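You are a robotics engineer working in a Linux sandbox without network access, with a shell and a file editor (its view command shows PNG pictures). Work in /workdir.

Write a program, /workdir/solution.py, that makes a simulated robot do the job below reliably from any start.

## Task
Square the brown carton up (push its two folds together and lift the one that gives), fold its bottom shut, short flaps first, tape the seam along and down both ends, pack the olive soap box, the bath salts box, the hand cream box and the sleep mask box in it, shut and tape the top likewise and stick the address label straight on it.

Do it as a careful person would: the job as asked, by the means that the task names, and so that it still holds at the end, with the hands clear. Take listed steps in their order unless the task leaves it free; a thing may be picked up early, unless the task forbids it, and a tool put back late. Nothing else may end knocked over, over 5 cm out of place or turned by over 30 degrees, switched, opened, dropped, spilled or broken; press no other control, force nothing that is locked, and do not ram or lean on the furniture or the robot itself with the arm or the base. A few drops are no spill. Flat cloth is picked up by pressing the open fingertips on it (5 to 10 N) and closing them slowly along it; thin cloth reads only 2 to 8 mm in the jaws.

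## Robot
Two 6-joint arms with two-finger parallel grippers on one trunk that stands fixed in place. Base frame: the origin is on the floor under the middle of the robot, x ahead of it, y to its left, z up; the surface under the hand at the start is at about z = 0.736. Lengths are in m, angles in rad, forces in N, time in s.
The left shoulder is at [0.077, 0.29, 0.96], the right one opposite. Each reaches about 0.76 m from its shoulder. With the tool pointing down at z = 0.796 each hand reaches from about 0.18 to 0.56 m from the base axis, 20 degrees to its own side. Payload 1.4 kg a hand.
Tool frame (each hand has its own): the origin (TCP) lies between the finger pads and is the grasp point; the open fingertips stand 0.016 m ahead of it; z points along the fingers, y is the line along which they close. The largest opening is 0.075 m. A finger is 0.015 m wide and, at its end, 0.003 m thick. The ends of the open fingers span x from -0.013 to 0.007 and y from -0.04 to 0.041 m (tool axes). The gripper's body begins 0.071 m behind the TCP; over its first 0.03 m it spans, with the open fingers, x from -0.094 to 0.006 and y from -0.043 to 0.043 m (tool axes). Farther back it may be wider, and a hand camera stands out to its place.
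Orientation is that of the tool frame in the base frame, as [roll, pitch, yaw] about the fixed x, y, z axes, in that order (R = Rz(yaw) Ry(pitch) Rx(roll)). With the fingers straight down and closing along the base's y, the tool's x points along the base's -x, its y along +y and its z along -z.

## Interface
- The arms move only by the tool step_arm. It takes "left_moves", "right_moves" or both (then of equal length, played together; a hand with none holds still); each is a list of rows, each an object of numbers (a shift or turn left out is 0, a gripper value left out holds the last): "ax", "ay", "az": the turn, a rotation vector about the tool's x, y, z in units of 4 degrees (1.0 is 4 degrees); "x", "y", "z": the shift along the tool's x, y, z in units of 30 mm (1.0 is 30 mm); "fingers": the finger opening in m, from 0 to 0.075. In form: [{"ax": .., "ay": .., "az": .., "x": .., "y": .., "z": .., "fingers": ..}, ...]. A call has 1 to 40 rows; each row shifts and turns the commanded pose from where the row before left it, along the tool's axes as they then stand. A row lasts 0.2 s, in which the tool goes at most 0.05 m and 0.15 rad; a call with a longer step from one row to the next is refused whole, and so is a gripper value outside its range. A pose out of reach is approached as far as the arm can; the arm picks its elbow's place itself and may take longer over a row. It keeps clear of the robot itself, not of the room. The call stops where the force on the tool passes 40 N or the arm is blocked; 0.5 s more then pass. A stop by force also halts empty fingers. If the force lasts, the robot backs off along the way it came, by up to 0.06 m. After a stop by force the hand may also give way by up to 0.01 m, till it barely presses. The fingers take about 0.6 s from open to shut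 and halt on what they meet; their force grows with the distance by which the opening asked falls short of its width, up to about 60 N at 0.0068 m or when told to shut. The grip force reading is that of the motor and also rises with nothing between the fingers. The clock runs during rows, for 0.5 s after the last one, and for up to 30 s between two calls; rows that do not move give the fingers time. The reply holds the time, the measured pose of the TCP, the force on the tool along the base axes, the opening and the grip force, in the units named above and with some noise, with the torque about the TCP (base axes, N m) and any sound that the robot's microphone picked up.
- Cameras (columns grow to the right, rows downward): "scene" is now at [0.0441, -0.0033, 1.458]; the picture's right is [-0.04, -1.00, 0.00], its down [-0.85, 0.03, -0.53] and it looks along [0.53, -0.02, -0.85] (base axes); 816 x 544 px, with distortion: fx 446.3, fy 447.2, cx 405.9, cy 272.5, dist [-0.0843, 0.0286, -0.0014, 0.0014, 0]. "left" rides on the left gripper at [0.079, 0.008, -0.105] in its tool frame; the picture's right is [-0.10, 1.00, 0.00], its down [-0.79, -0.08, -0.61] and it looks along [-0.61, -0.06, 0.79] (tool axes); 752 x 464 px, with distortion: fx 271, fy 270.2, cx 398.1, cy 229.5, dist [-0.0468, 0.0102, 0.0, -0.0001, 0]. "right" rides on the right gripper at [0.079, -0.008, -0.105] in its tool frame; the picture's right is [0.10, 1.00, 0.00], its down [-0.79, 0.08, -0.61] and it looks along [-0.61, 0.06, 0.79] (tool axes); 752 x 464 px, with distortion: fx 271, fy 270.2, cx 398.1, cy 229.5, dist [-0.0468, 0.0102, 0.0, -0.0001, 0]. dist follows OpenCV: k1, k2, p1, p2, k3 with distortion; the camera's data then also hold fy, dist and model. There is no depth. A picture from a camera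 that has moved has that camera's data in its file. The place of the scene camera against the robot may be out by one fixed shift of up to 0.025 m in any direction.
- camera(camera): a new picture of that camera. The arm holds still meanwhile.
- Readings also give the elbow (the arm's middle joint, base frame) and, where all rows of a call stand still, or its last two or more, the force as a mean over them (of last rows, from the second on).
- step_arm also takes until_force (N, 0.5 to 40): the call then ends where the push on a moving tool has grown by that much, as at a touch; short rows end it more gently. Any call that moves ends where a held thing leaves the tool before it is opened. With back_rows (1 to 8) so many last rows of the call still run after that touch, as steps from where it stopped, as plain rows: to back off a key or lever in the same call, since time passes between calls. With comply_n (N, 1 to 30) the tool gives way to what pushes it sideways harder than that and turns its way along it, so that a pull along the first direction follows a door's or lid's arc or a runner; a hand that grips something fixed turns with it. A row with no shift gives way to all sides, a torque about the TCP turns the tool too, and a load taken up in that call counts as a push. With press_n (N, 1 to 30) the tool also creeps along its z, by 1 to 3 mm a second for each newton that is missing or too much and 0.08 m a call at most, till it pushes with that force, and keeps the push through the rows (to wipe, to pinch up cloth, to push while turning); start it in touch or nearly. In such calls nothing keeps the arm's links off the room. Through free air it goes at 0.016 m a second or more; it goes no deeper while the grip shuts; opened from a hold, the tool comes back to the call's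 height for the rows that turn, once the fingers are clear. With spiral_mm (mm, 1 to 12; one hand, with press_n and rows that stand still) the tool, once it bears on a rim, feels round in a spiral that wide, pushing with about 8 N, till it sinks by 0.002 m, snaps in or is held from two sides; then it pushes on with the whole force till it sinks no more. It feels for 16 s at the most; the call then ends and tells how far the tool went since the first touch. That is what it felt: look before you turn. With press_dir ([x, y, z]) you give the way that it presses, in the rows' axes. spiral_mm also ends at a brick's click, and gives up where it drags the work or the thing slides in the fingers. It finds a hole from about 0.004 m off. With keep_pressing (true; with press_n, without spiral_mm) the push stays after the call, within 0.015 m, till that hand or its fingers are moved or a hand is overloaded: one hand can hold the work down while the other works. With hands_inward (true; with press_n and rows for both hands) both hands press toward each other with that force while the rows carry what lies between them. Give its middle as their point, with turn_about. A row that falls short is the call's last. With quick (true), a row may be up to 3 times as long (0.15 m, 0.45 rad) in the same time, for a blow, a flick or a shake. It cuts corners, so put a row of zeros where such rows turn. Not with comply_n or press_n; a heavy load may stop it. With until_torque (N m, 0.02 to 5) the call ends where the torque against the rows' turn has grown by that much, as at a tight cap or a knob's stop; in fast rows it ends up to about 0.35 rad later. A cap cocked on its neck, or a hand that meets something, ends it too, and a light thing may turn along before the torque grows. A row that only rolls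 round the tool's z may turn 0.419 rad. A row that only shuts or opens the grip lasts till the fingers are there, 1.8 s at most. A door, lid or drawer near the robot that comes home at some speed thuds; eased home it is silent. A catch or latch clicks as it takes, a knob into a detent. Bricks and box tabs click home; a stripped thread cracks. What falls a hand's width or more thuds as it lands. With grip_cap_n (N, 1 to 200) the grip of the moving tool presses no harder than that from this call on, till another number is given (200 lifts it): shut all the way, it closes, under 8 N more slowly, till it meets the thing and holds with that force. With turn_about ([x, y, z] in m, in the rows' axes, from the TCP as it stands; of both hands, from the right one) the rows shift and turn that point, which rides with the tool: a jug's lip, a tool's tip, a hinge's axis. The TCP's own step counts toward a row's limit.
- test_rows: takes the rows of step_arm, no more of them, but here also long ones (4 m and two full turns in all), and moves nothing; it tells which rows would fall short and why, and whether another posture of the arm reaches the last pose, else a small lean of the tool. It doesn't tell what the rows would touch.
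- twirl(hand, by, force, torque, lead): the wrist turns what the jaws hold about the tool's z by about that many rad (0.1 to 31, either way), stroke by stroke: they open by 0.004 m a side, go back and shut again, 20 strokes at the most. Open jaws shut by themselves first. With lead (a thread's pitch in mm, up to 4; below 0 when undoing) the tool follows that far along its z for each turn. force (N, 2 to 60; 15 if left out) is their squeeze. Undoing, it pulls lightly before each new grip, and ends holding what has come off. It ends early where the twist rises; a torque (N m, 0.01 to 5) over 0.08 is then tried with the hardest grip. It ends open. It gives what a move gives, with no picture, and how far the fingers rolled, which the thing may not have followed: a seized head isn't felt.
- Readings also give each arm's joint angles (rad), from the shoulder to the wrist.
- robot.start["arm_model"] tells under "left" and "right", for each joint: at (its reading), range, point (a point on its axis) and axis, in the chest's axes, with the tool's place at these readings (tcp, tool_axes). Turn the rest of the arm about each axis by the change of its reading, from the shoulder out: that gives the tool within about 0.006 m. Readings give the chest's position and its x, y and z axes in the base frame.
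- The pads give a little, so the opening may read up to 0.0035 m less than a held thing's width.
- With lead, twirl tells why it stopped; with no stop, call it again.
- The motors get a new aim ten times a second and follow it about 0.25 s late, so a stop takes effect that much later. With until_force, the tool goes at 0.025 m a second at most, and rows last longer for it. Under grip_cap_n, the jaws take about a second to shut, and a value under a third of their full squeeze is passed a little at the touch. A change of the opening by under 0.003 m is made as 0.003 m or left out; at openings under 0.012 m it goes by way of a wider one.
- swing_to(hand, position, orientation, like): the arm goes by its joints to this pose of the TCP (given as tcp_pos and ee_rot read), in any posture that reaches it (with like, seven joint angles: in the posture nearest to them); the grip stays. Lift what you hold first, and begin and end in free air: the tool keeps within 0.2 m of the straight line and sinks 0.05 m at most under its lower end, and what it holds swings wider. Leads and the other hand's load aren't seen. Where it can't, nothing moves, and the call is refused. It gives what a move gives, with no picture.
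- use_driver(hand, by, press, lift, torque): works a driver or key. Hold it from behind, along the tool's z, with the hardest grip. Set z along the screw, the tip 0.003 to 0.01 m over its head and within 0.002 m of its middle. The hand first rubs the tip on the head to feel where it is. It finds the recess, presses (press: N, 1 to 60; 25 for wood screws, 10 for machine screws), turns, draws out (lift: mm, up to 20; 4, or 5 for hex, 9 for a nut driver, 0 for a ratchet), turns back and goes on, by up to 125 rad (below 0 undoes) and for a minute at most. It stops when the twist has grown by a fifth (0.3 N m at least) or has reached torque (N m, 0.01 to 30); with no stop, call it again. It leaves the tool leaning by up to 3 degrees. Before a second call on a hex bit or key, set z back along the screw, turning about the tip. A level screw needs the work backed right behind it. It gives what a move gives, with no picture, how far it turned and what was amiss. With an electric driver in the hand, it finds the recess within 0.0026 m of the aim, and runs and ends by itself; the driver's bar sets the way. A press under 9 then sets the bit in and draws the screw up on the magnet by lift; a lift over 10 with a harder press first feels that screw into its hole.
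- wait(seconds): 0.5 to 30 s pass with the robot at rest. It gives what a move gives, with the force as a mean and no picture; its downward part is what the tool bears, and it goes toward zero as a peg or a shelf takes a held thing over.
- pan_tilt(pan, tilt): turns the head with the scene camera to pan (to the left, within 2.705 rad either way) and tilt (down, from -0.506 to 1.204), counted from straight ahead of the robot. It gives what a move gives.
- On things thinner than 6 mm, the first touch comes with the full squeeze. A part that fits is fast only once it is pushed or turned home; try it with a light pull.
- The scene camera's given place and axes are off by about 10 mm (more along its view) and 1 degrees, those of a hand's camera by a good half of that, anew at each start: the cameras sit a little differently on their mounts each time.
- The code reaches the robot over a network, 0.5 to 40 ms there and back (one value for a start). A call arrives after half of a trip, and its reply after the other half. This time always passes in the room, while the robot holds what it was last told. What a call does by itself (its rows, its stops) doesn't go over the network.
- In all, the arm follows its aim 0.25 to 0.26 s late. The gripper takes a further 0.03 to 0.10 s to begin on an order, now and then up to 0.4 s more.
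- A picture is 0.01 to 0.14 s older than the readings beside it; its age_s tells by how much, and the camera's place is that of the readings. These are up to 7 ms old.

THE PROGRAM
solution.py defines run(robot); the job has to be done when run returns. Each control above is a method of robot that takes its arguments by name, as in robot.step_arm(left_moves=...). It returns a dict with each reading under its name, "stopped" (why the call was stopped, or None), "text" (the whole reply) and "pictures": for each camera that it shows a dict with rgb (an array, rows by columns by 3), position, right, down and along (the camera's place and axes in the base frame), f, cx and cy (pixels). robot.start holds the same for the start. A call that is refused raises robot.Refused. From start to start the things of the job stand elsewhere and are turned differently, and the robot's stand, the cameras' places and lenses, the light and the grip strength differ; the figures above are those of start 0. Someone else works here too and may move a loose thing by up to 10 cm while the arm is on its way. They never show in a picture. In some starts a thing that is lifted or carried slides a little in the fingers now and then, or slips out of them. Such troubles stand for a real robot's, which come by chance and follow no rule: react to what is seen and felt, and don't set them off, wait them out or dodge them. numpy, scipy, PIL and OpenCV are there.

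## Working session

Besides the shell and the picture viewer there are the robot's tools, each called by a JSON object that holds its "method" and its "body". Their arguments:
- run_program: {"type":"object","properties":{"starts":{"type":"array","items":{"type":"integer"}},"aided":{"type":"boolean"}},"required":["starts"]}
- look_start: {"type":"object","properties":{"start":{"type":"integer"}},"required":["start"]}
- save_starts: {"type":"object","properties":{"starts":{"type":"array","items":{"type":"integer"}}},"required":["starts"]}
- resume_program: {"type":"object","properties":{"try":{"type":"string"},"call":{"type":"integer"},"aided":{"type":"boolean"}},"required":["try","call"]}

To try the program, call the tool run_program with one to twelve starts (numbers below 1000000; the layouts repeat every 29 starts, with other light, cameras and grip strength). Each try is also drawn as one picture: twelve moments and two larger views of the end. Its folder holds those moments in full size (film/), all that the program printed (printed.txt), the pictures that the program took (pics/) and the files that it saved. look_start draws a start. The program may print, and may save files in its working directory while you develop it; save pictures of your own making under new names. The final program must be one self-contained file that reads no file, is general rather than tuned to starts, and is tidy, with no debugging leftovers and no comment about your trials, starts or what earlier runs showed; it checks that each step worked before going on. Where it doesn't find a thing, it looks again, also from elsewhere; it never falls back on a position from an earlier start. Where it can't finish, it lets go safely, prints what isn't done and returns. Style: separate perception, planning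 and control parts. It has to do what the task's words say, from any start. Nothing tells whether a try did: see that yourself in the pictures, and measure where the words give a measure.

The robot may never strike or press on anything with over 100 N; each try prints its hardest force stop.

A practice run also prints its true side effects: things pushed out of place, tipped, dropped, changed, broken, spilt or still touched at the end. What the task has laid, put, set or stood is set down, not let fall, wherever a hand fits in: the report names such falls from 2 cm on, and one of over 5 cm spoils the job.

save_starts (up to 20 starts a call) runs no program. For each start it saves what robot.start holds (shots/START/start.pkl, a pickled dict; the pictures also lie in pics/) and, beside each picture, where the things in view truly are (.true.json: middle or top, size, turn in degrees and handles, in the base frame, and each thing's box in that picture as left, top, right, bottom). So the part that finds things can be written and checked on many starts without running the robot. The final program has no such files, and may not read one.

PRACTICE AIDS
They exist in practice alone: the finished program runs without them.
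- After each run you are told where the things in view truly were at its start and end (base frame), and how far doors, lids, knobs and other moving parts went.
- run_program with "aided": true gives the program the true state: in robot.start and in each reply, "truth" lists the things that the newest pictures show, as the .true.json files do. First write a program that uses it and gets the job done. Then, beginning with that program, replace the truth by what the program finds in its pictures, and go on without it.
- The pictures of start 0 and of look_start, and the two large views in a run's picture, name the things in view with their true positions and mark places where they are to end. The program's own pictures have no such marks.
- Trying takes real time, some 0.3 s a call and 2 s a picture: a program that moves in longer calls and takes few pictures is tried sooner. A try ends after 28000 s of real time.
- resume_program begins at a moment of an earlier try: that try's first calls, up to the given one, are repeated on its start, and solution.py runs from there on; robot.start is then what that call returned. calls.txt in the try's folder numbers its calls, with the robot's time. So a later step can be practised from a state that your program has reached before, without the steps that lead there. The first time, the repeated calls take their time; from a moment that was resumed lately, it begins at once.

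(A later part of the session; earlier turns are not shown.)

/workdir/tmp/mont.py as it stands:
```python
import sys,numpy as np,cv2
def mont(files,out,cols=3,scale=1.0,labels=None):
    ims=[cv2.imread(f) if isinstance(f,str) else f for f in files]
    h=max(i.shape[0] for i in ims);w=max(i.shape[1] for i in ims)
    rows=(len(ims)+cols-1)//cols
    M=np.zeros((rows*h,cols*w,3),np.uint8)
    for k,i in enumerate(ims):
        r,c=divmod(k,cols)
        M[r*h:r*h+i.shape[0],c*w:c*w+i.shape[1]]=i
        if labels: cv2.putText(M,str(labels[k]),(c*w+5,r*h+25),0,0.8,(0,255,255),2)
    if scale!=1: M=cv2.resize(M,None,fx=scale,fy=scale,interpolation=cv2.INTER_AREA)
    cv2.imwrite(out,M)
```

View /workdir/tmp/m0.png

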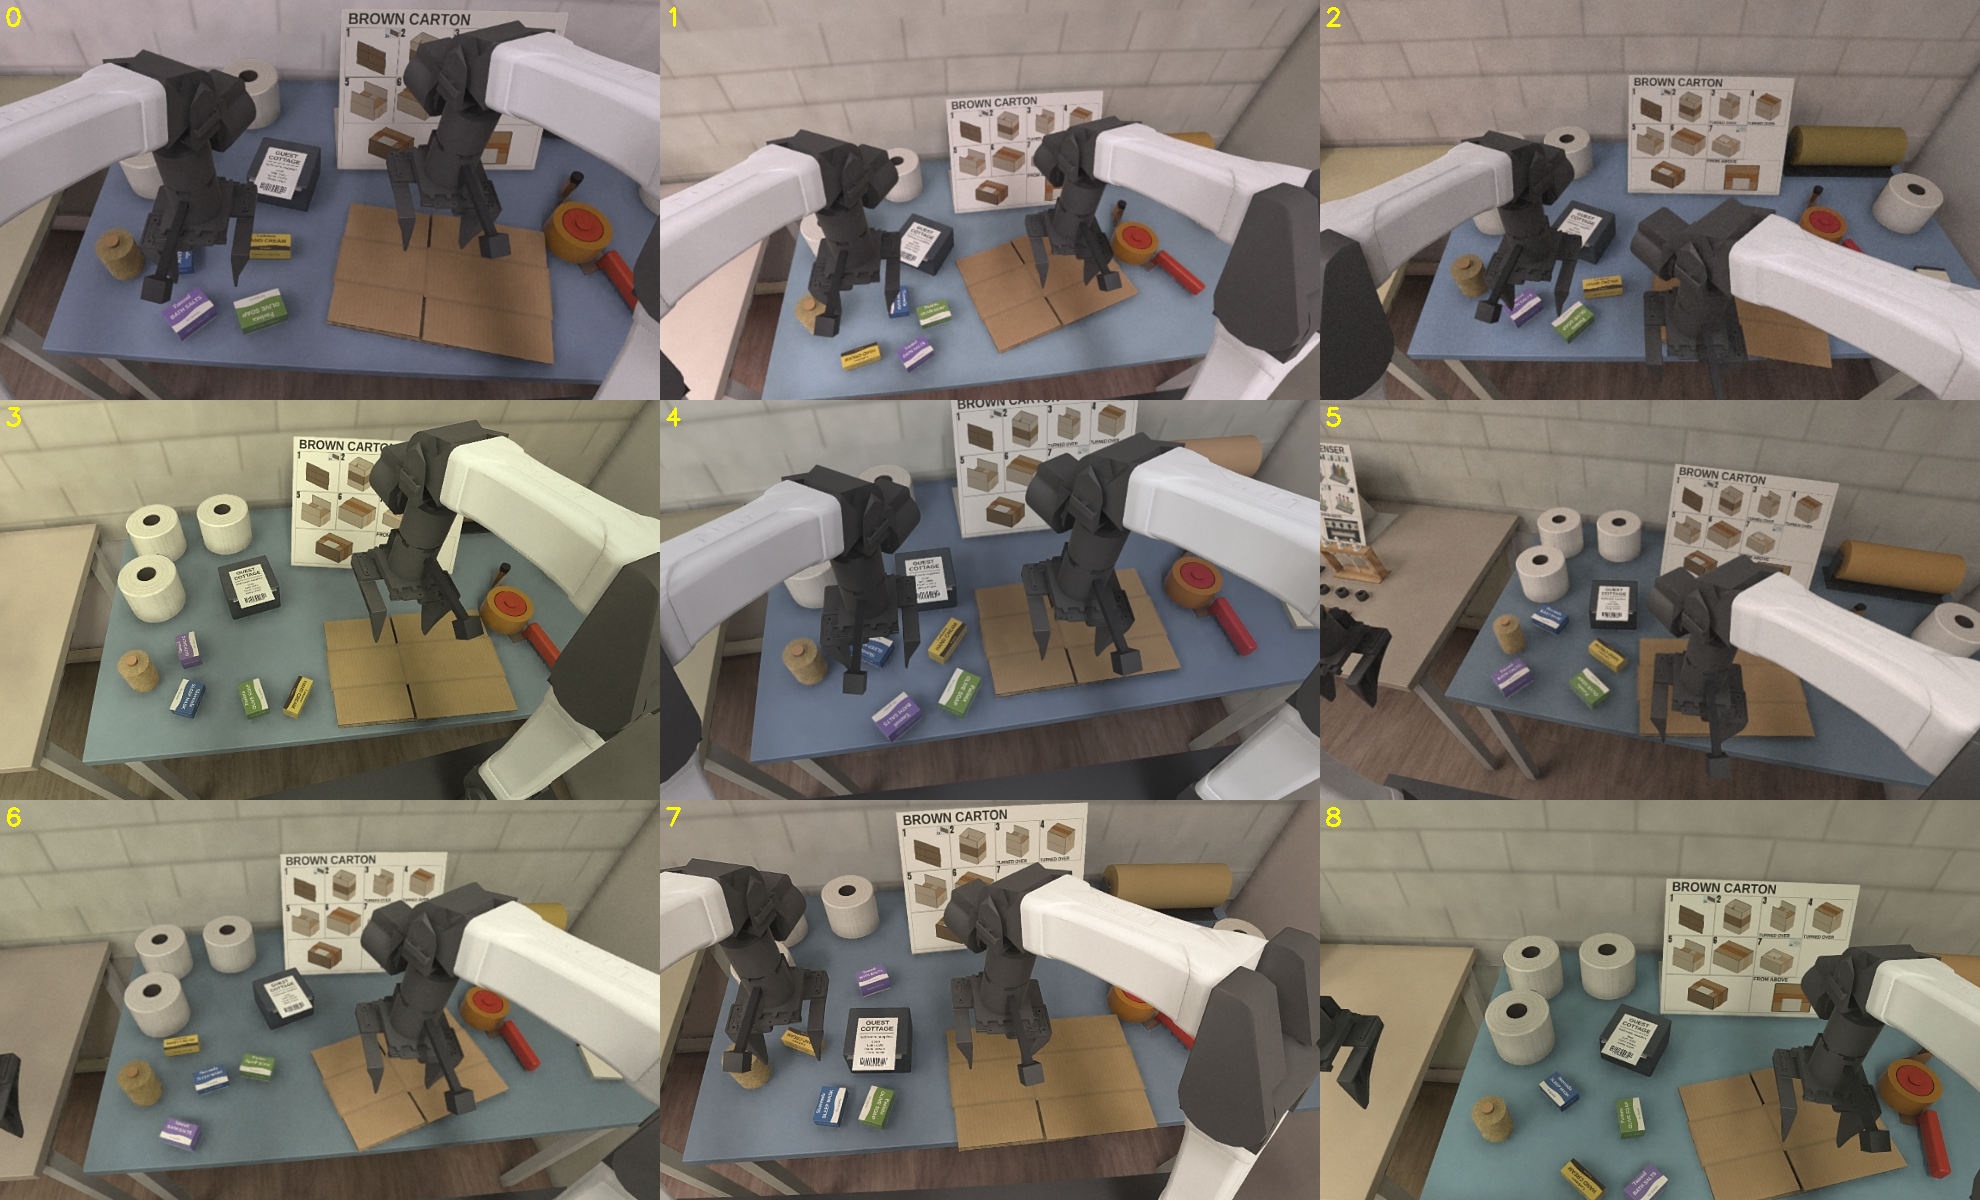

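View /workdir/tmp/m1.png

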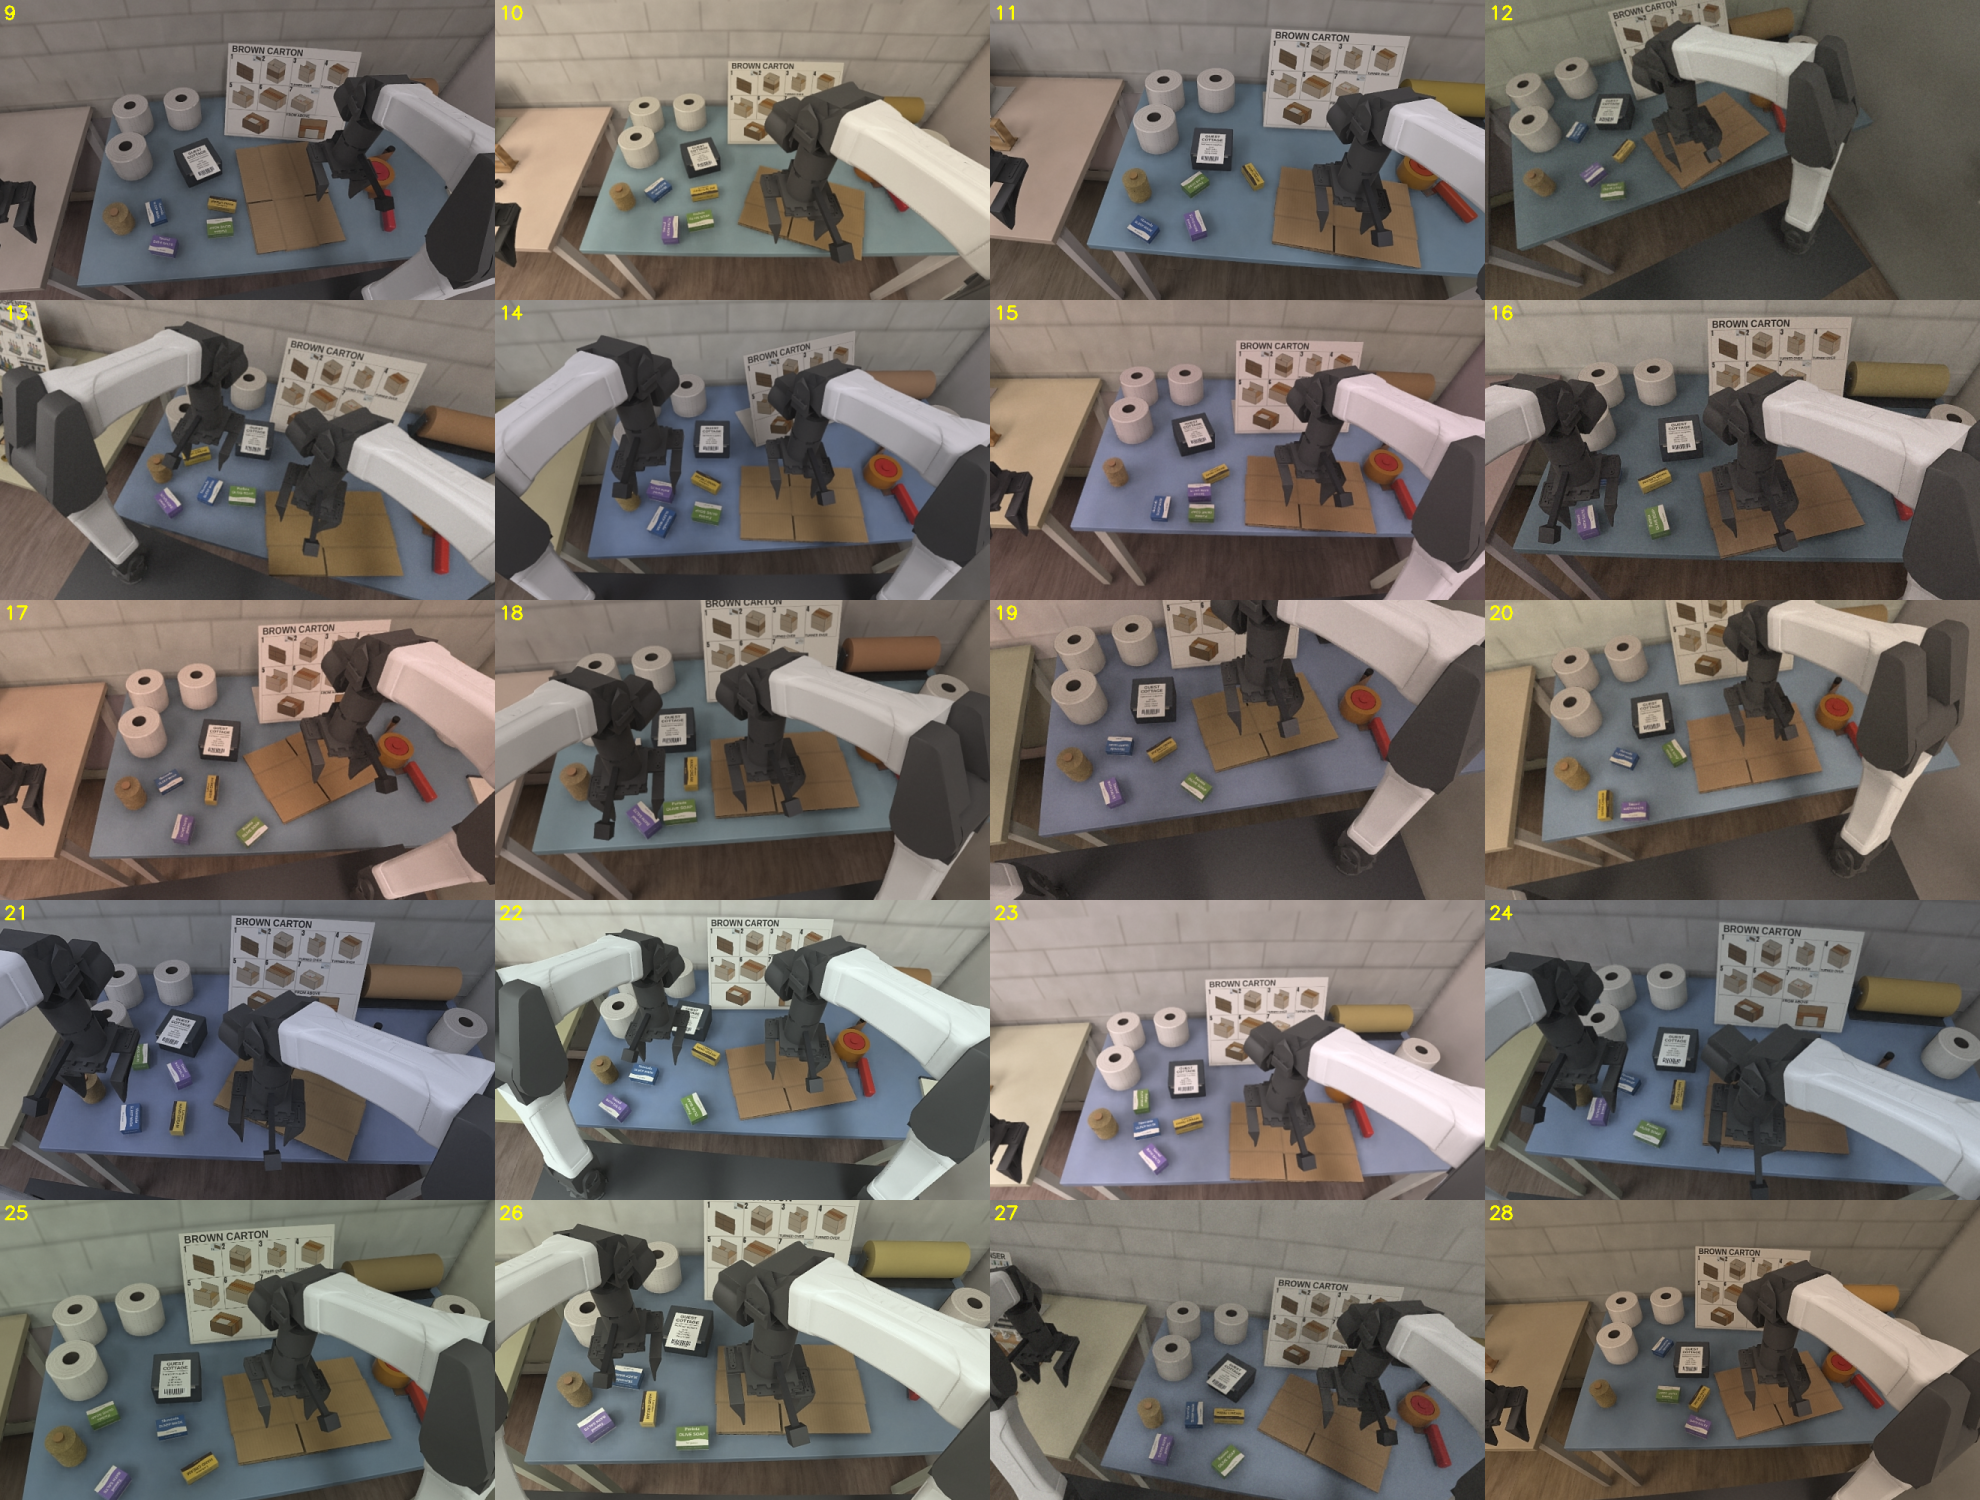

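```bash
cd /workdir; cat > tmp/summ.py <<'E'
import json,pickle,numpy as np
names=set()
for i in range(29):
    T={}
    for n in ['scene','left','right']:
        try: d=json.load(open('shots/%d/pics/000_%s.true.json'%(i,n)))
        except Exception as e: continue
        for t in d['things']: T[t['name']]=t; names.add(t['name'])
    s=pickle.load(open('shots/%d/start.pkl'%i,'rb'))
    c=T.get('brown carton',{}); ins=T.get('brown carton inside',{})
    lab=T.get('address label',{})
    print(i,'C',c.get('centre'),c.get('size'),c.get('yaw'),'in',ins.get('size'),'lab',lab.get('centre'),lab.get('yaw'),lab.get('size'),'L',np.round(s['left_tcp_pos'],2),'R',np.round(s['right_tcp_pos'],2))
print(names)
for i in range(29):
    T={}
    for n in ['scene','left','right']:
        d=json.load(open('shots/%d/pics/000_%s.true.json'%(i,n)))
        for t in d['things']: T[t['name']]=t
    print(i,[ (k[:4],T[k]['centre'][:2],[int(x*1000) for x in T[k]['size']]) for k in sorted(T) if k.endswith(' box')])
E
python3 tmp/summ.py
```

```text
0 C [0.432, -0.17, 0.738] [0.22, 0.101, 0.004] -104.0 in [0.208, 0.148] lab [0.607, 0.041, 0.811] -107.0 [0.076, 0.114, 0.0] L [0.31 0.12 0.95] R [ 0.35 -0.17  0.95]
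1 C [0.458, -0.155, 0.733] [0.22, 0.101, 0.004] -73.0 in [0.208, 0.148] lab [0.562, 0.077, 0.807] -121.0 [0.076, 0.114, 0.0] L [0.31 0.13 0.97] R [ 0.34 -0.19  0.95]
2 C [0.534, -0.117, 0.742] [0.22, 0.101, 0.004] -97.0 in [0.208, 0.148] lab [0.644, 0.173, 0.816] -111.0 [0.076, 0.114, 0.0] L [0.36 0.18 0.96] R [ 0.26 -0.06  0.96]
3 C None None None in [0.208, 0.148] lab [0.631, -0.038, 0.81] -83.0 [0.076, 0.114, 0.0] L [0.38 0.44 0.95] R [ 0.31 -0.24  1.01]
4 C [0.474, -0.181, 0.741] [0.22, 0.101, 0.004] -88.0 in [0.208, 0.148] lab [0.582, 0.032, 0.814] -88.0 [0.076, 0.114, 0.0] L [0.32 0.1  0.96] R [ 0.29 -0.16  0.98]
5 C [0.502, -0.065, 0.738] [0.22, 0.101, 0.004] -82.0 in [0.208, 0.148] lab [0.663, 0.133, 0.811] -83.0 [0.076, 0.114, 0.0] L [0.24 0.49 0.97] R [ 0.27 -0.06  0.97]
6 C [0.444, -0.179, 0.744] [0.22, 0.101, 0.004] -72.0 in [0.208, 0.148] lab [0.65, 0.01, 0.817] -68.0 [0.076, 0.114, 0.0] L [0.27 0.46 0.96] R [ 0.3  -0.15  1.  ]
7 C [0.39, -0.135, 0.744] [0.22, 0.101, 0.004] -87.0 in [0.208, 0.148] lab [0.444, 0.111, 0.817] -92.0 [0.076, 0.114, 0.0] L [0.34 0.2  0.96] R [ 0.32 -0.1   0.96]
8 C [0.426, -0.206, 0.742] [0.22, 0.101, 0.004] -73.0 in [0.208, 0.148] lab [0.584, 0.041, 0.816] -110.0 [0.076, 0.114, 0.0] L [0.29 0.43 1.  ] R [ 0.32 -0.23  0.95]
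9 C [0.384, -0.274, 0.75] [0.22, 0.101, 0.004] 0.0 in [0.208, 0.148] lab [0.563, -0.021, 0.824] -71.0 [0.076, 0.114, 0.0] L [0.3  0.39 0.96] R [ 0.32 -0.31  0.96]
10 C [0.544, -0.253, 0.749] [0.22, 0.101, 0.004] -115.0 in [0.208, 0.148] lab [0.706, -0.002, 0.823] -76.0 [0.076, 0.114, 0.0] L [0.29 0.43 0.98] R [ 0.28 -0.18  1.03]
11 C [0.532, -0.187, 0.738] [0.22, 0.101, 0.004] -96.0 in [0.208, 0.148] lab [0.661, 0.119, 0.811] -88.0 [0.076, 0.114, 0.0] L [0.27 0.45 1.01] R [ 0.35 -0.17  0.95]
12 C [0.518, -0.205, 0.743] [0.22, 0.101, 0.004] -80.0 in [0.208, 0.148] lab [0.729, -0.009, 0.816] -117.0 [0.076, 0.114, 0.0] L [0.28 0.43 1.  ] R [ 0.3  -0.14  0.99]
13 C [0.348, -0.061, 0.733] [0.22, 0.101, 0.004] -70.0 in [0.208, 0.148] lab [0.563, 0.17, 0.807] -78.0 [0.076, 0.114, 0.0] L [0.32 0.23 0.99] R [ 0.27 -0.02  0.95]
14 C [0.415, -0.135, 0.743] [0.22, 0.101, 0.004] -92.0 in [0.208, 0.148] lab [0.608, 0.067, 0.816] -90.0 [0.076, 0.114, 0.0] L [0.29 0.16 1.02] R [ 0.31 -0.12  0.98]
15 C [0.513, -0.222, 0.75] [0.22, 0.101, 0.004] -98.0 in [0.208, 0.148] lab [0.7, 0.039, 0.824] -73.0 [0.076, 0.114, 0.0] L [0.29 0.42 0.96] R [ 0.34 -0.2   0.96]
16 C [0.498, -0.152, 0.741] [0.22, 0.101, 0.004] -82.0 in [0.208, 0.148] lab [0.694, 0.014, 0.814] -87.0 [0.076, 0.114, 0.0] L [0.35 0.18 0.95] R [ 0.31 -0.12  0.95]
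17 C [0.454, -0.267, 0.741] [0.22, 0.101, 0.004] -73.0 in [0.208, 0.148] lab [0.566, -0.054, 0.814] -105.0 [0.076, 0.114, 0.0] L [0.3  0.39 0.95] R [ 0.29 -0.26  1.  ]
18 C None None None in [0.208, 0.148] lab [0.649, 0.043, 0.822] -93.0 [0.076, 0.114, 0.0] L [0.32 0.1  0.96] R [ 0.31 -0.13  0.96]
19 C [0.496, -0.153, 0.743] [0.22, 0.101, 0.004] -82.0 in [0.208, 0.148] lab [0.565, 0.083, 0.817] -95.0 [0.076, 0.114, 0.0] L [0.27 0.45 0.95] R [ 0.3  -0.14  1.01]
20 C [0.466, -0.139, 0.736] [0.22, 0.101, 0.004] -92.0 in [0.208, 0.148] lab [0.588, 0.067, 0.809] -92.0 [0.076, 0.114, 0.0] L [0.33 0.52 0.95] R [ 0.35 -0.18  0.95]
21 C None None None in [0.208, 0.148] lab [0.639, 0.233, 0.807] -103.0 [0.076, 0.114, 0.0] L [0.29 0.26 1.01] R [ 0.27 -0.03  0.95]
22 C [0.45, -0.094, 0.739] [0.22, 0.101, 0.004] -75.0 in [0.208, 0.148] lab [0.609, 0.174, 0.812] -98.0 [0.076, 0.114, 0.0] L [0.35 0.18 0.95] R [ 0.31 -0.12  0.99]
23 C [0.419, -0.157, 0.746] [0.22, 0.101, 0.004] -96.0 in [0.208, 0.148] lab [0.614, 0.079, 0.819] -89.0 [0.076, 0.114, 0.0] L [0.26 0.46 0.96] R [ 0.3  -0.13  0.99]
24 C [0.478, -0.053, 0.74] [0.22, 0.101, 0.004] -90.0 in [0.208, 0.148] lab [0.593, 0.156, 0.813] -90.0 [0.076, 0.114, 0.0] L [0.31 0.25 0.99] R [ 0.27 -0.05  0.95]
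25 C [0.487, -0.22, 0.74] [0.22, 0.101, 0.004] -94.0 in [0.208, 0.148] lab [0.591, 0.002, 0.814] -100.0 [0.076, 0.114, 0.0] L [0.29 0.43 0.99] R [ 0.35 -0.19  0.95]
26 C [0.463, -0.106, 0.735] [0.22, 0.101, 0.004] -90.0 in [0.208, 0.148] lab [0.589, 0.086, 0.808] -99.0 [0.076, 0.114, 0.0] L [0.36 0.15 0.95] R [ 0.26 -0.08  0.99]
27 C [0.491, -0.218, 0.735] [0.22, 0.101, 0.004] -114.0 in [0.208, 0.148] lab [0.547, 0.047, 0.809] -119.0 [0.076, 0.114, 0.0] L [0.35 0.48 0.95] R [ 0.32 -0.22  0.98]
28 C [0.471, -0.213, 0.744] [0.22, 0.101, 0.004] -80.0 in [0.208, 0.148] lab [0.595, -0.009, 0.818] -97.0 [0.076, 0.114, 0.0] L [0.29 0.42 0.96] R [ 0.29 -0.17  1.02]
{'brown carton front bottom flap', 'label feeder', 'brown carton left wall', 'brown carton front top flap', 'brown carton left bottom flap', 'address label', 'bath salts box', 'toilet roll', 'brown carton back top flap', 'twine spool', 'brown carton right bottom flap', 'sleep mask box', 'brown carton', 'brown carton inside', 'olive soap box', 'brown carton back bottom flap', 'hand cream box', 'brown carton left top flap', 'brown carton back wall'}
0 [('bath', [0.347, 0.195], [73, 47, 42]), ('hand', [0.48, 0.068], [89, 36, 31]), ('oliv', [0.35, 0.076], [79, 50, 31]), ('slee', [0.474, 0.229], [79, 52, 27])]
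1 [('bath', [0.312, 0.086], [65, 42, 37]), ('hand', [0.317, 0.202], [79, 32, 28]), ('oliv', [0.402, 0.045], [70, 45, 28]), ('slee', [0.444, 0.127], [70, 46, 24])]
2 [('bath', [0.462, 0.265], [70, 45, 40]), ('hand', [0.529, 0.102], [85, 34, 30]), ('oliv', [0.438, 0.153], [75, 48, 30]), ('slee', [0.625, 0.31], [75, 50, 26])]
3 [('bath', [0.526, 0.123], [66, 43, 38]), ('hand', [0.365, -0.089], [80, 32, 28]), ('oliv', [0.38, 0.002], [71, 45, 28]), ('slee', [0.411, 0.133], [71, 47, 25])]
4 [('bath', [0.313, 0.107], [74, 47, 42]), ('hand', [0.467, 0.001], [89, 36, 32]), ('oliv', [0.349, -0.011], [79, 50, 32]), ('slee', [0.471, 0.157], [79, 53, 27])]
5 [('bath', [0.442, 0.331], [75, 48, 43]), ('hand', [0.545, 0.127], [91, 36, 32]), ('oliv', [0.446, 0.149], [80, 51, 32]), ('slee', [0.636, 0.297], [80, 54, 28])]
6 [('bath', [0.337, 0.239], [66, 42, 38]), ('hand', [0.563, 0.266], [80, 32, 28]), ('oliv', [0.492, 0.086], [71, 45, 28]), ('slee', [0.467, 0.19], [71, 47, 24])]
7 [('bath', [0.647, 0.137], [66, 42, 38]), ('hand', [0.493, 0.272], [80, 32, 28]), ('oliv', [0.34, 0.112], [70, 45, 28]), ('slee', [0.347, 0.201], [70, 47, 24])]
8 [('bath', [0.295, -0.012], [67, 43, 38]), ('hand', [0.298, 0.099], [81, 33, 29]), ('oliv', [0.433, 0.027], [72, 46, 29]), ('slee', [0.481, 0.177], [72, 48, 25])]
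9 [('bath', [0.329, 0.107], [68, 44, 39]), ('hand', [0.44, -0.069], [82, 33, 29]), ('oliv', [0.365, -0.052], [73, 47, 29]), ('slee', [0.442, 0.129], [73, 48, 25])]
10 [('bath', [0.456, 0.103], [73, 47, 42]), ('hand', [0.59, -0.003], [88, 35, 31]), ('oliv', [0.485, 0.015], [78, 50, 31]), ('slee', [0.618, 0.153], [78, 52, 27])]
11 [('bath', [0.434, 0.136], [66, 42, 37]), ('hand', [0.615, -0.007], [80, 32, 28]), ('oliv', [0.569, 0.157], [70, 45, 28]), ('slee', [0.412, 0.272], [70, 47, 24])]
12 [('bath', [0.54, 0.114], [67, 43, 38]), ('hand', [0.59, -0.002], [81, 32, 29]), ('oliv', [0.456, 0.074], [71, 46, 29]), ('slee', [0.748, 0.125], [71, 48, 25])]
13 [('bath', [0.277, 0.344], [75, 48, 43]), ('hand', [0.469, 0.34], [91, 36, 32]), ('oliv', [0.383, 0.144], [80, 51, 32]), ('slee', [0.365, 0.244], [80, 53, 28])]
14 [('bath', [0.437, 0.221], [76, 49, 43]), ('hand', [0.474, 0.082], [92, 37, 32]), ('oliv', [0.365, 0.076], [81, 52, 32]), ('slee', [0.337, 0.208], [81, 54, 28])]
15 [('bath', [0.5, 0.029], [66, 43, 38]), ('hand', [0.571, -0.023], [81, 32, 28]), ('oliv', [0.433, 0.023], [71, 46, 28]), ('slee', [0.455, 0.141], [71, 47, 25])]
16 [('bath', [0.472, 0.259], [70, 45, 40]), ('hand', [0.591, 0.092], [85, 34, 30]), ('oliv', [0.46, 0.084], [75, 48, 30]), ('slee', [0.623, 0.228], [75, 50, 26])]
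17 [('bath', [0.316, 0.075], [70, 45, 40]), ('hand', [0.431, -0.017], [84, 34, 30]), ('oliv', [0.283, -0.107], [75, 48, 30]), ('slee', [0.479, 0.111], [75, 50, 26])]
18 [('bath', [0.406, 0.131], [75, 48, 43]), ('hand', [0.534, 0.005], [91, 36, 32]), ('oliv', [0.419, 0.042], [80, 51, 32]), ('slee', [0.633, 0.167], [80, 53, 28])]
19 [('bath', [0.325, 0.211], [65, 42, 37]), ('hand', [0.438, 0.073], [79, 32, 28]), ('oliv', [0.31, -0.01], [70, 45, 28]), ('slee', [0.469, 0.191], [70, 47, 24])]
20 [('bath', [0.316, 0.156], [68, 44, 39]), ('hand', [0.355, 0.241], [83, 33, 29]), ('oliv', [0.479, 0.021], [73, 47, 29]), ('slee', [0.496, 0.174], [73, 49, 25])]
21 [('bath', [0.526, 0.207], [71, 46, 41]), ('hand', [0.39, 0.181], [86, 35, 30]), ('oliv', [0.58, 0.342], [76, 49, 30]), ('slee', [0.374, 0.308], [76, 51, 26])]
22 [('bath', [0.292, 0.351], [75, 48, 43]), ('hand', [0.513, 0.104], [90, 36, 32]), ('oliv', [0.315, 0.115], [80, 51, 32]), ('slee', [0.419, 0.294], [80, 53, 28])]
23 [('bath', [0.369, 0.178], [72, 46, 41]), ('hand', [0.48, 0.078], [88, 35, 31]), ('oliv', [0.578, 0.234], [77, 49, 31]), ('slee', [0.472, 0.208], [77, 52, 27])]
24 [('bath', [0.41, 0.337], [67, 43, 38]), ('hand', [0.483, 0.135], [81, 32, 29]), ('oliv', [0.36, 0.19], [71, 46, 29]), ('slee', [0.51, 0.289], [71, 48, 25])]
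25 [('bath', [0.373, 0.178], [66, 42, 38]), ('hand', [0.371, -0.016], [80, 32, 28]), ('oliv', [0.563, 0.197], [70, 45, 28]), ('slee', [0.491, 0.033], [70, 47, 24])]
26 [('bath', [0.342, 0.287], [70, 45, 40]), ('hand', [0.391, 0.167], [85, 34, 30]), ('oliv', [0.316, 0.056], [75, 48, 30]), ('slee', [0.483, 0.236], [75, 50, 26])]
27 [('bath', [0.297, 0.198], [75, 48, 43]), ('hand', [0.438, 0.024], [92, 37, 32]), ('oliv', [0.293, 0.009], [81, 52, 32]), ('slee', [0.428, 0.132], [81, 54, 28])]
28 [('bath', [0.37, -0.016], [70, 45, 40]), ('hand', [0.474, -0.027], [85, 34, 30]), ('oliv', [0.5, 0.076], [75, 48, 30]), ('slee', [0.72, 0.098], [75, 50, 26])]
```

```bash
cd /workdir; cat > solution.py <<'E'
import numpy as np, os
from scipy.spatial.transform import Rotation as Rot
def pose(r,h):
    return np.array(r[h+'_tcp_pos']), Rot.from_euler('xyz',r[h+'_ee_rot']).as_matrix()
def rows(p0,R0,p1,R1,step=0.03,astep=0.12):
    rv=Rot.from_matrix(R0.T@R1).as_rotvec()
    n=int(max(1,np.ceil(np.linalg.norm(p1-p0)/step),np.ceil(np.linalg.norm(rv)/astep)))
    out=[];R=R0
    for i in range(n):
        d=R.T@(p1-p0)/n/0.03; a=np.degrees(rv/n)/4
        out.append(dict(x=d[0],y=d[1],z=d[2],ax=a[0],ay=a[1],az=a[2]))
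        R=R@Rot.from_rotvec(rv/n).as_matrix()
    return [{k:float(v) for k,v in o.items()} for o in out]
DOWN=np.diag([-1.,1,-1])
def run(robot):
    print(os.getcwd())
    r=robot.start
    print(r.keys())
    print(r.get('truth'))
    def go(h,p,R):
        nonlocal r
        p0,R0=pose(r,h)
        rw=rows(p0,R0,np.array(p),R)
        t=robot.test_rows(**{h+'_moves':rw})
        print('TEST',t['text'], [k for k in t])
        r=robot.step_arm(**{h+'_moves':rw})
        print(h,p,r['text'],list(r['pictures']) if 'pictures' in r else None)
    go('left',[0.25,0.45,1.0],DOWN)
    go('right',[0.25,-0.5,1.0],DOWN)
    r=robot.camera(camera='scene'); print(r['text'],r.keys())
    r=robot.pan_tilt(pan=-0.3,tilt=0.8); print(r['text'],r['pictures'].keys())
    r=robot.camera(camera='scene')
    go('right',[0.36,-0.5,0.9],DOWN)
    r=robot.camera(camera='right')
    go('right',[0.50,-0.25,0.98],Rot.from_euler('y',-1.0).as_matrix()@DOWN)
    r=robot.camera(camera='right')
    go('right',[0.60,-0.25,0.95],Rot.from_euler('y',-1.3).as_matrix()@DOWN)
    r=robot.camera(camera='right')
    go('left',[0.5,0.06,0.92],DOWN)
    r=robot.camera(camera='left')
E
```

```text
(no output)
```

{"method": "run_program", "body": {"starts": [0], "aided": true}}

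```text
start 0: the program crashed; ended at 7 s after 7 calls; force stops 0; side effects: none; picture: runs/003_start0/film.png
truly, at the start (base frame, m): brown carton middle [0.432, -0.17, 0.738], turned -104.0 degrees; olive soap box middle [0.35, 0.076, 0.752], turned 108.0 degrees; brown carton inside top [0.389, -0.159, 0.82], turned -104.0 degrees; bath salts box middle [0.347, 0.195, 0.757], turned -50.0 degrees; hand cream box middle [0.48, 0.068, 0.752], turned -93.0 degrees; sleep mask box middle [0.474, 0.229, 0.75], turned -176.0 degrees; address label middle [0.607, 0.041, 0.811], turned -107.0 degrees; brown carton left bottom flap middle [0.355, -0.119, 0.745], turned to 0.0 degrees (shut 90.0, open 0.0); brown carton front bottom flap middle [0.343, -0.148, 0.738], turned to 0.0 degrees (shut 90.0, open 0.0); brown carton left wall middle [0.439, -0.14, 0.745], turned to 2.0 degrees (shut 90.0, open 0.0); brown carton back bottom flap middle [0.305, -0.303, 0.747], turned to 0.0 degrees (shut 90.0, open 0.0); brown carton back wall middle [0.394, -0.325, 0.747], turned to 178.0 degrees (shut 90.0, open 0.0); brown carton left top flap middle [0.524, -0.161, 0.745], turned to 0.0 degrees (shut 90.0, open 0.0); brown carton front top flap middle [0.521, -0.192, 0.738], turned to 0.0 degrees (shut 90.0, open 0.0); brown carton back top flap middle [0.482, -0.347, 0.747], turned to 0.0 degrees (shut 90.0, open 0.0); twine spool middle [0.457, 0.327, 0.778], turned -95.0 degrees
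truly, at the end (base frame, m): brown carton middle [0.432, -0.17, 0.738], turned -104.0 degrees; olive soap box middle [0.35, 0.076, 0.752], turned 108.0 degrees; brown carton inside top [0.389, -0.159, 0.82], turned -104.0 degrees; bath salts box middle [0.347, 0.195, 0.757], turned -50.0 degrees; hand cream box middle [0.48, 0.068, 0.752], turned -93.0 degrees; sleep mask box middle [0.474, 0.229, 0.75], turned -176.0 degrees; address label middle [0.607, 0.041, 0.811], turned -107.0 degrees; brown carton right bottom flap middle [0.302, -0.333, 0.741], turned to -0.0 degrees (shut 90.0, open 0.0); red tape gun middle [0.449, -0.53, 0.765], turned 14.0 degrees; brown carton back bottom flap middle [0.305, -0.303, 0.747], turned to 0.0 degrees (shut 90.0, open 0.0); brown carton right wall middle [0.386, -0.354, 0.741], turned to 2.0 degrees (shut 90.0, open 0.0); twine spool middle [0.457, 0.327, 0.778], turned -95.0 degrees; brown carton back wall middle [0.394, -0.325, 0.747], turned to 178.0 degrees (shut 90.0, open 0.0); brown carton right top flap middle [0.471, -0.375, 0.741], turned to -0.0 degrees (shut 90.0, open 0.0); note pad middle [0.351, -0.738, 0.742], turned -103.0 degrees; brown carton back top flap middle [0.482, -0.347, 0.747], turned to 0.0 degrees (shut 90.0, open 0.0)
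truly, parts that move: brown carton left bottom flap turns from 90 (shut) to 0 (open) degrees: 0 at the start, 0 to 0 on the way, 0 at the end; brown carton front bottom flap turns from 90 (shut) to 0 (open) degrees: 0 at the start, 0 to 0 on the way, 0 at the end; brown carton left wall turns from 90 (shut) to 0 (open) degrees: 2 at the start, 2 to 2 on the way, 2 at the end; brown carton back bottom flap turns from 90 (shut) to 0 (open) degrees: 0 at the start, 0 to 0 on the way, 0 at the end; brown carton back wall turns from 90 (shut) to 0 (open) degrees: 178 at the start, 178 to 178 on the way, 178 at the end; brown carton left top flap turns from 90 (shut) to 0 (open) degrees: 0 at the start, 0 to 0 on the way, 0 at the end; brown carton front top flap turns from 90 (shut) to 0 (open) degrees: 0 at the start, 0 to 0 on the way, 0 at the end; brown carton back top flap turns from 90 (shut) to 0 (open) degrees: 0 at the start, 0 to 0 on the way, 0 at the end
.396, -2.793]
chest position: [0.0, -0.0, 0.9599]
chest axes: [[1.0, 0.0, 0.0], [0.0, 1.0, 0.0], [0.0, 0.0, 1.0]]
head pan, tilt: [-0.037, 1.012] []
TEST every row is in reach ['stopped', 'text', 'every row is in reach', 'truth', 'pictures']
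right [0.25, -0.5, 1.0] t: 5.9
left_tcp_pos: [0.2495, 0.4502, 0.9991]
left_ee_rot: [3.133, 0.002, -3.14]
left_ft_force: [-1.3, -1.5, -1.0]
left_moment: [0.06, -0.01, 0.0]
left_grip_width: 0.075
left_grip_force: 0.1
left_joint angles: [-0.567, 0.017, 0.0, 1.733, 1.386, 1.578, -0.565]
left_elbow: [0.081, 0.313, 1.2239]
right_tcp_pos: [0.2496, -0.4984, 0.9996]
right_ee_rot: [-3.132, -0.002, 3.136]
right_ft_force: [-2.4, 3.1, -1.9]
right_moment: [-0.02, 0.05, -0.08]
right_grip_width: 0.075
right_grip_force: 0.1
right_joint angles: [-0.7, 0.129, 0.0, 1.609, 1.398, 1.578, -0.696]
right_elbow: [0.1009, -0.3349, 1.2219]
right joints allow a turn about the tool's z of: [2.967, -1.396]
chest position: [0.0, -0.0, 0.9599]
chest axes: [[1.0, 0.0, 0.0], [0.0, 1.0, 0.0], [0.0, 0.0, 1.0]]
head pan, tilt: [-0.037, 1.012] []
taken dict_keys(['stopped', 'text', 'taken', 'truth', 'pictures'])
t: 7.1
left_tcp_pos: [0.2495, 0.4502, 0.9991]
left_ee_rot: [3.133, 0.002, -3.14]
left_ft_force: [-2.4, -1.6, -2.3]
left_moment: [0.01, -0.05, 0.02]
left_grip_width: 0.075
left_grip_force: 0.1
left_joint angles: [-0.567, 0.017, 0.0, 1.733, 1.386, 1.578, -0.565]
left_elbow: [0.081, 0.313, 1.2239]
right_tcp_pos: [0.2496, -0.4985, 0.9997]
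right_ee_rot: [-3.132, -0.002, 3.136]
right_ft_force: [-0.8, 2.4, -2.0]
right_moment: [-0.07, -0.02, -0.05]
right_grip_width: 0.075
right_grip_force: 0.1
right_joint angles: [-0.702, 0.129, 0.0, 1.611, 1.398, 1.58, -0.696]
right_elbow: [0.1009, -0.3349, 1.2219]
chest position: [0.0, -0.0, 0.9599]
chest axes: [[1.0, 0.0, 0.0], [0.0, 1.0, 0.0], [0.0, 0.0, 1.0]]
head pan, tilt: [-0.3, 0.799] dict_keys([])
Traceback (most recent call last):
  File "solution.py", line 33, in run
    go('right',[0.36,-0.5,0.9],DOWN)
    ~~^^^^^^^^^^^^^^^^^^^^^^^^^^^^^^
  File "solution.py", line 22, in go
    p0,R0=pose(r,h)
          ~~~~^^^^^
  File "solution.py", line 4, in pose
    return np.array(r[h+'_tcp_pos']), Rot.from_euler('xyz',r[h+'_ee_rot']).as_matrix()
                    ~^^^^^^^^^^^^^^
KeyError: 'right_tcp_pos'
```

```bash
cd /workdir; ls -R runs/003_start0 | head -50; cat runs/003_start0/calls.txt; head -c 1500 runs/003_start0/printed.txt
sed -i 's/r=robot.camera(/robot.camera(/; s/; print(r\[.text.\],r.keys())//' solution.py; grep -n camera solution.py
```

```text
runs/003_start0:
calls.txt
film
film.png
pics
printed.txt
solution.py

runs/003_start0/film:
00_0s.png
01_0s.png
02_6s.png
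03_6s.png
04_6s.png
05_6s.png
06_6s.png
07_7s.png
08_7s.png
09_7s.png
10_7s.png
11_7s.png

runs/003_start0/pics:
000_left.json
000_left.png
000_right.json
000_right.png
000_scene.json
000_scene.png
006_scene.json
006_scene.png
008_scene.json
008_scene.png
1 0.1 s test_rows
2 3.0 s step_arm
3 3.0 s test_rows
4 5.9 s step_arm
5 5.9 s camera
6 7.1 s pan_tilt
7 7.1 s camera
/workdir/runs/003_start0
dict_keys(['stopped', 'text', 't', 'left_tcp_pos', 'left_ee_rot', 'left_ft_force', 'left_moment', 'left_grip_width', 'left_grip_force', 'left_joint angles', 'left_elbow', 'right_tcp_pos', 'right_ee_rot', 'right_ft_force', 'right_moment', 'right_grip_width', 'right_grip_force', 'right_joint angles', 'right_elbow', 'chest position', 'chest axes', 'head pan, tilt', 'truth', 'pictures', 'arm_model'])
[{'name': 'brown carton', 'centre': [0.432, -0.17, 0.738], 'size': [0.22, 0.101, 0.004], 'yaw': -104.0, 'tilt': 0, 'foot_top_z': [0.736, 0.74]}, {'name': 'olive soap box', 'centre': [0.35, 0.076, 0.752], 'size': [0.079, 0.05, 0.031], 'yaw': 108.0, 'tilt': 0, 'foot_top_z': [0.736, 0.768]}, {'name': 'brown carton inside', 'top': [0.389, -0.159, 0.82], 'size': [0.208, 0.148], 'yaw': -104.0}, {'name': 'bath salts box', 'centre': [0.347, 0.195, 0.757], 'size': [0.073, 0.047, 0.042], 'yaw': -50.0, 'tilt': 0, 'foot_top_z': [0.736, 0.778]}, {'name': 'hand cream box', 'centre': [0.48, 0.068, 0.752], 'size': [0.089, 0.036, 0.031], 'yaw': -93.0, 'tilt': 0, 'foot_top_z': [0.736, 0.768]}, {'name': 'sleep mask box', 'centre': [0.474, 0.229, 0.75], 'size': [0.079, 0.052, 0.027], 'yaw': -176.0, 'tilt': 0, 'foot_top_z': [0.736, 0.763]}, {'name': 'address label', 'centre': [0.607, 0.041, 0.811], 'size': [0.076, 0.114, 0.0], 'yaw': -107.0, 'tilt': 0, 'foot_top_z': [0.811, 0.812]}, {'name': 'brown carton left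 bottom flap', 'centre': [0.355, -0.119, 0.745], 'handles': [[0.317, -030:    robot.camera(camera='scene')
32:    robot.camera(camera='scene')
34:    robot.camera(camera='right')
36:    robot.camera(camera='right')
38:    robot.camera(camera='right')
40:    robot.camera(camera='left')
```

{"method": "run_program", "body": {"starts": [0], "aided": true}}

```text
start 0: the program ran to its end; ended at 16 s after 19 calls; force stops 0; side effects: none; picture: runs/004_start0/film.png
truly, at the start (base frame, m): brown carton middle [0.432, -0.17, 0.738], turned -104.0 degrees; olive soap box middle [0.35, 0.076, 0.752], turned 108.0 degrees; brown carton inside top [0.389, -0.159, 0.82], turned -104.0 degrees; bath salts box middle [0.347, 0.195, 0.757], turned -50.0 degrees; hand cream box middle [0.48, 0.068, 0.752], turned -93.0 degrees; sleep mask box middle [0.474, 0.229, 0.75], turned -176.0 degrees; address label middle [0.607, 0.041, 0.811], turned -107.0 degrees; brown carton left bottom flap middle [0.355, -0.119, 0.745], turned to 0.0 degrees (shut 90.0, open 0.0); brown carton front bottom flap middle [0.343, -0.148, 0.738], turned to 0.0 degrees (shut 90.0, open 0.0); brown carton left wall middle [0.439, -0.14, 0.745], turned to 2.0 degrees (shut 90.0, open 0.0); brown carton back bottom flap middle [0.305, -0.303, 0.747], turned to 0.0 degrees (shut 90.0, open 0.0); brown carton back wall middle [0.394, -0.325, 0.747], turned to 178.0 degrees (shut 90.0, open 0.0); brown carton left top flap middle [0.524, -0.161, 0.745], turned to 0.0 degrees (shut 90.0, open 0.0); brown carton front top flap middle [0.521, -0.192, 0.738], turned to 0.0 degrees (shut 90.0, open 0.0); brown carton back top flap middle [0.482, -0.347, 0.747], turned to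 0.0 degrees (shut 90.0, open 0.0); twine spool middle [0.457, 0.327, 0.778], turned -95.0 degrees
truly, at the end (base frame, m): brown carton middle [0.432, -0.17, 0.738], turned -104.0 degrees; olive soap box middle [0.35, 0.076, 0.752], turned 108.0 degrees; brown carton inside top [0.389, -0.159, 0.82], turned -104.0 degrees; bath salts box middle [0.347, 0.195, 0.757], turned -50.0 degrees; hand cream box middle [0.48, 0.068, 0.752], turned -93.0 degrees; sleep mask box middle [0.474, 0.229, 0.75], turned -176.0 degrees; address label middle [0.607, 0.041, 0.811], turned -107.0 degrees; leaflet middle [0.765, -0.289, 0.869], turned -92.0 degrees; brown carton front top flap middle [0.521, -0.192, 0.738], turned to 0.0 degrees (shut 90.0, open 0.0); brown carton left top flap middle [0.524, -0.161, 0.745], turned to 0.0 degrees (shut 90.0, open 0.0); brown carton back top flap middle [0.482, -0.347, 0.747], turned to 0.0 degrees (shut 90.0, open 0.0); twine spool middle [0.457, 0.327, 0.778], turned -95.0 degrees; label feeder middle [0.631, 0.034, 0.774], turned -107.0 degrees; brown carton left wall middle [0.439, -0.14, 0.745], turned to 2.0 degrees (shut 90.0, open 0.0); brown carton back wall middle [0.394, -0.325, 0.747], turned to 178.0 degrees (shut 90.0, open 0.0); toilet roll middle [0.675, 0.297, 0.784], turned 85.0 degrees
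truly, parts that move: brown carton left bottom flap turns from 90 (shut) to 0 (open) degrees: 0 at the start, 0 to 0 on the way, 0 at the end; brown carton front bottom flap turns from 90 (shut) to 0 (open) degrees: 0 at the start, 0 to 0 on the way, 0 at the end; brown carton left wall turns from 90 (shut) to 0 (open) degrees: 2 at the start, 2 to 2 on the way, 2 at the end; brown carton back bottom flap turns from 90 (shut) to 0 (open) degrees: 0 at the start, 0 to 0 on the way, 0 at the end; brown carton back wall turns from 90 (shut) to 0 (open) degrees: 178 at the start, 178 to 178 on the way, 178 at the end; brown carton left top flap turns from 90 (shut) to 0 (open) degrees: 0 at the start, 0 to 0 on the way, 0 at the end; brown carton front top flap turns from 90 (shut) to 0 (open) degrees: 0 at the start, 0 to 0 on the way, 0 at the end; brown carton back top flap turns from 90 (shut) to 0 (open) degrees: 0 at the start, 0 to 0 on the way, 0 at the end
.0
right_joint angles: [0.148, 0.038, 0.0, 2.082, 0.019, 1.684, 0.084]
right_elbow: [0.0899, -0.296, 1.2239]
right joints allow a turn about the tool's z of: [1.92, -2.094]
chest position: [0.0, -0.0, 0.9599]
chest axes: [[1.0, 0.0, 0.0], [0.0, 1.0, 0.0], [0.0, 0.0, 1.0]]
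head pan, tilt: [-0.3, 0.799] []
TEST every row is in reach ['stopped', 'text', 'every row is in reach', 'truth', 'pictures']
right [0.6, -0.25, 0.95] t: 13.0
left_tcp_pos: [0.2493, 0.4506, 0.9991]
left_ee_rot: [3.133, 0.002, -3.14]
left_ft_force: [-1.7, -1.2, -1.5]
left_moment: [0.04, 0.02, -0.02]
left_grip_width: 0.075
left_grip_force: 0.0
left_joint angles: [-0.569, 0.017, 0.0, 1.733, 1.386, 1.578, -0.567]
left_elbow: [0.081, 0.313, 1.2239]
right_tcp_pos: [0.5944, -0.2473, 0.9473]
right_ee_rot: [3.116, 1.292, 3.113]
right_ft_force: [-0.3, 0.4, 1.2]
right_moment: [0.0, 0.0, 0.04]
right_grip_width: 0.075
right_grip_force: 0.1
right_joint angles: [0.134, 0.374, 0.0, 2.073, -0.593, 1.702, 0.045]
right_elbow: [0.1749, -0.2841, 1.2061]
right joints allow a turn about the tool's z of: [1.92, -2.094]
chest position: [0.0, -0.0, 0.9599]
chest axes: [[1.0, 0.0, 0.0], [0.0, 1.0, 0.0], [0.0, 0.0, 1.0]]
head pan, tilt: [-0.3, 0.799] []
TEST left hand would fall short: row 14, 15, 16 (row 14: joint 4 at its end (1 is at the shoulder); short by 0.02 m and 0.0 rad; no clear posture reaches the last pose from here; it does with the tool turned by [0.0, -0.262, 0.0] rad about the base axes) ['stopped', 'text', 'left hand would fall short', 'truth', 'pictures']
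left [0.5, 0.06, 0.92] t: 16.4
left_tcp_pos: [0.4633, 0.1251, 0.9383]
left_ee_rot: [-3.119, 0.039, 3.138]
left_ft_force: [-7.7, 2.3, -2.1]
left_moment: [-0.04, -0.09, -0.06]
left_grip_width: 0.075
left_grip_force: 0.0
left_joint angles: [0.37, 0.876, 0.0, 0.733, 1.491, 1.564, 0.367]
left_elbow: [0.268, 0.2189, 1.1289]
left hand out of reach, approached as far as the arm can: row 14 (row 14: joint 4 at its end (1 is at the shoulder); short by 0.02 m and 0.0 rad)
right_tcp_pos: [0.595, -0.2473, 0.9482]
right_ee_rot: [3.115, 1.295, 3.114]
right_ft_force: [-2.0, -0.6, 0.3]
right_moment: [0.01, 0.05, -0.02]
right_grip_width: 0.075
right_grip_force: 0.1
right_joint angles: [0.134, 0.374, 0.0, 2.073, -0.597, 1.702, 0.045]
right_elbow: [0.1749, -0.2841, 1.2061]
left joints allow a turn about the tool's z of: [2.443, -1.745]
chest position: [0.0, -0.0, 0.9599]
chest axes: [[1.0, 0.0, 0.0], [0.0, 1.0, 0.0], [0.0, 0.0, 1.0]]
head pan, tilt: [-0.3, 0.799] []
```

```bash
cd /workdir; ls runs/004_start0/pics; python3 -c "
import sys;sys.path.insert(0,'tmp')
from mont import *
import glob
fs=sorted(glob.glob('runs/004_start0/pics/*.png'))[3:]
mont(fs,'tmp/m0.png',2,1,[f[-14:] for f in fs])
"
```

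```text
000_left.json
000_left.png
000_right.json
000_right.png
000_scene.json
000_scene.png
006_scene.json
006_scene.png
008_scene.json
008_scene.png
011_right.json
011_right.png
014_right.json
014_right.png
018_right.json
018_right.png
021_left.json
021_left.png
```

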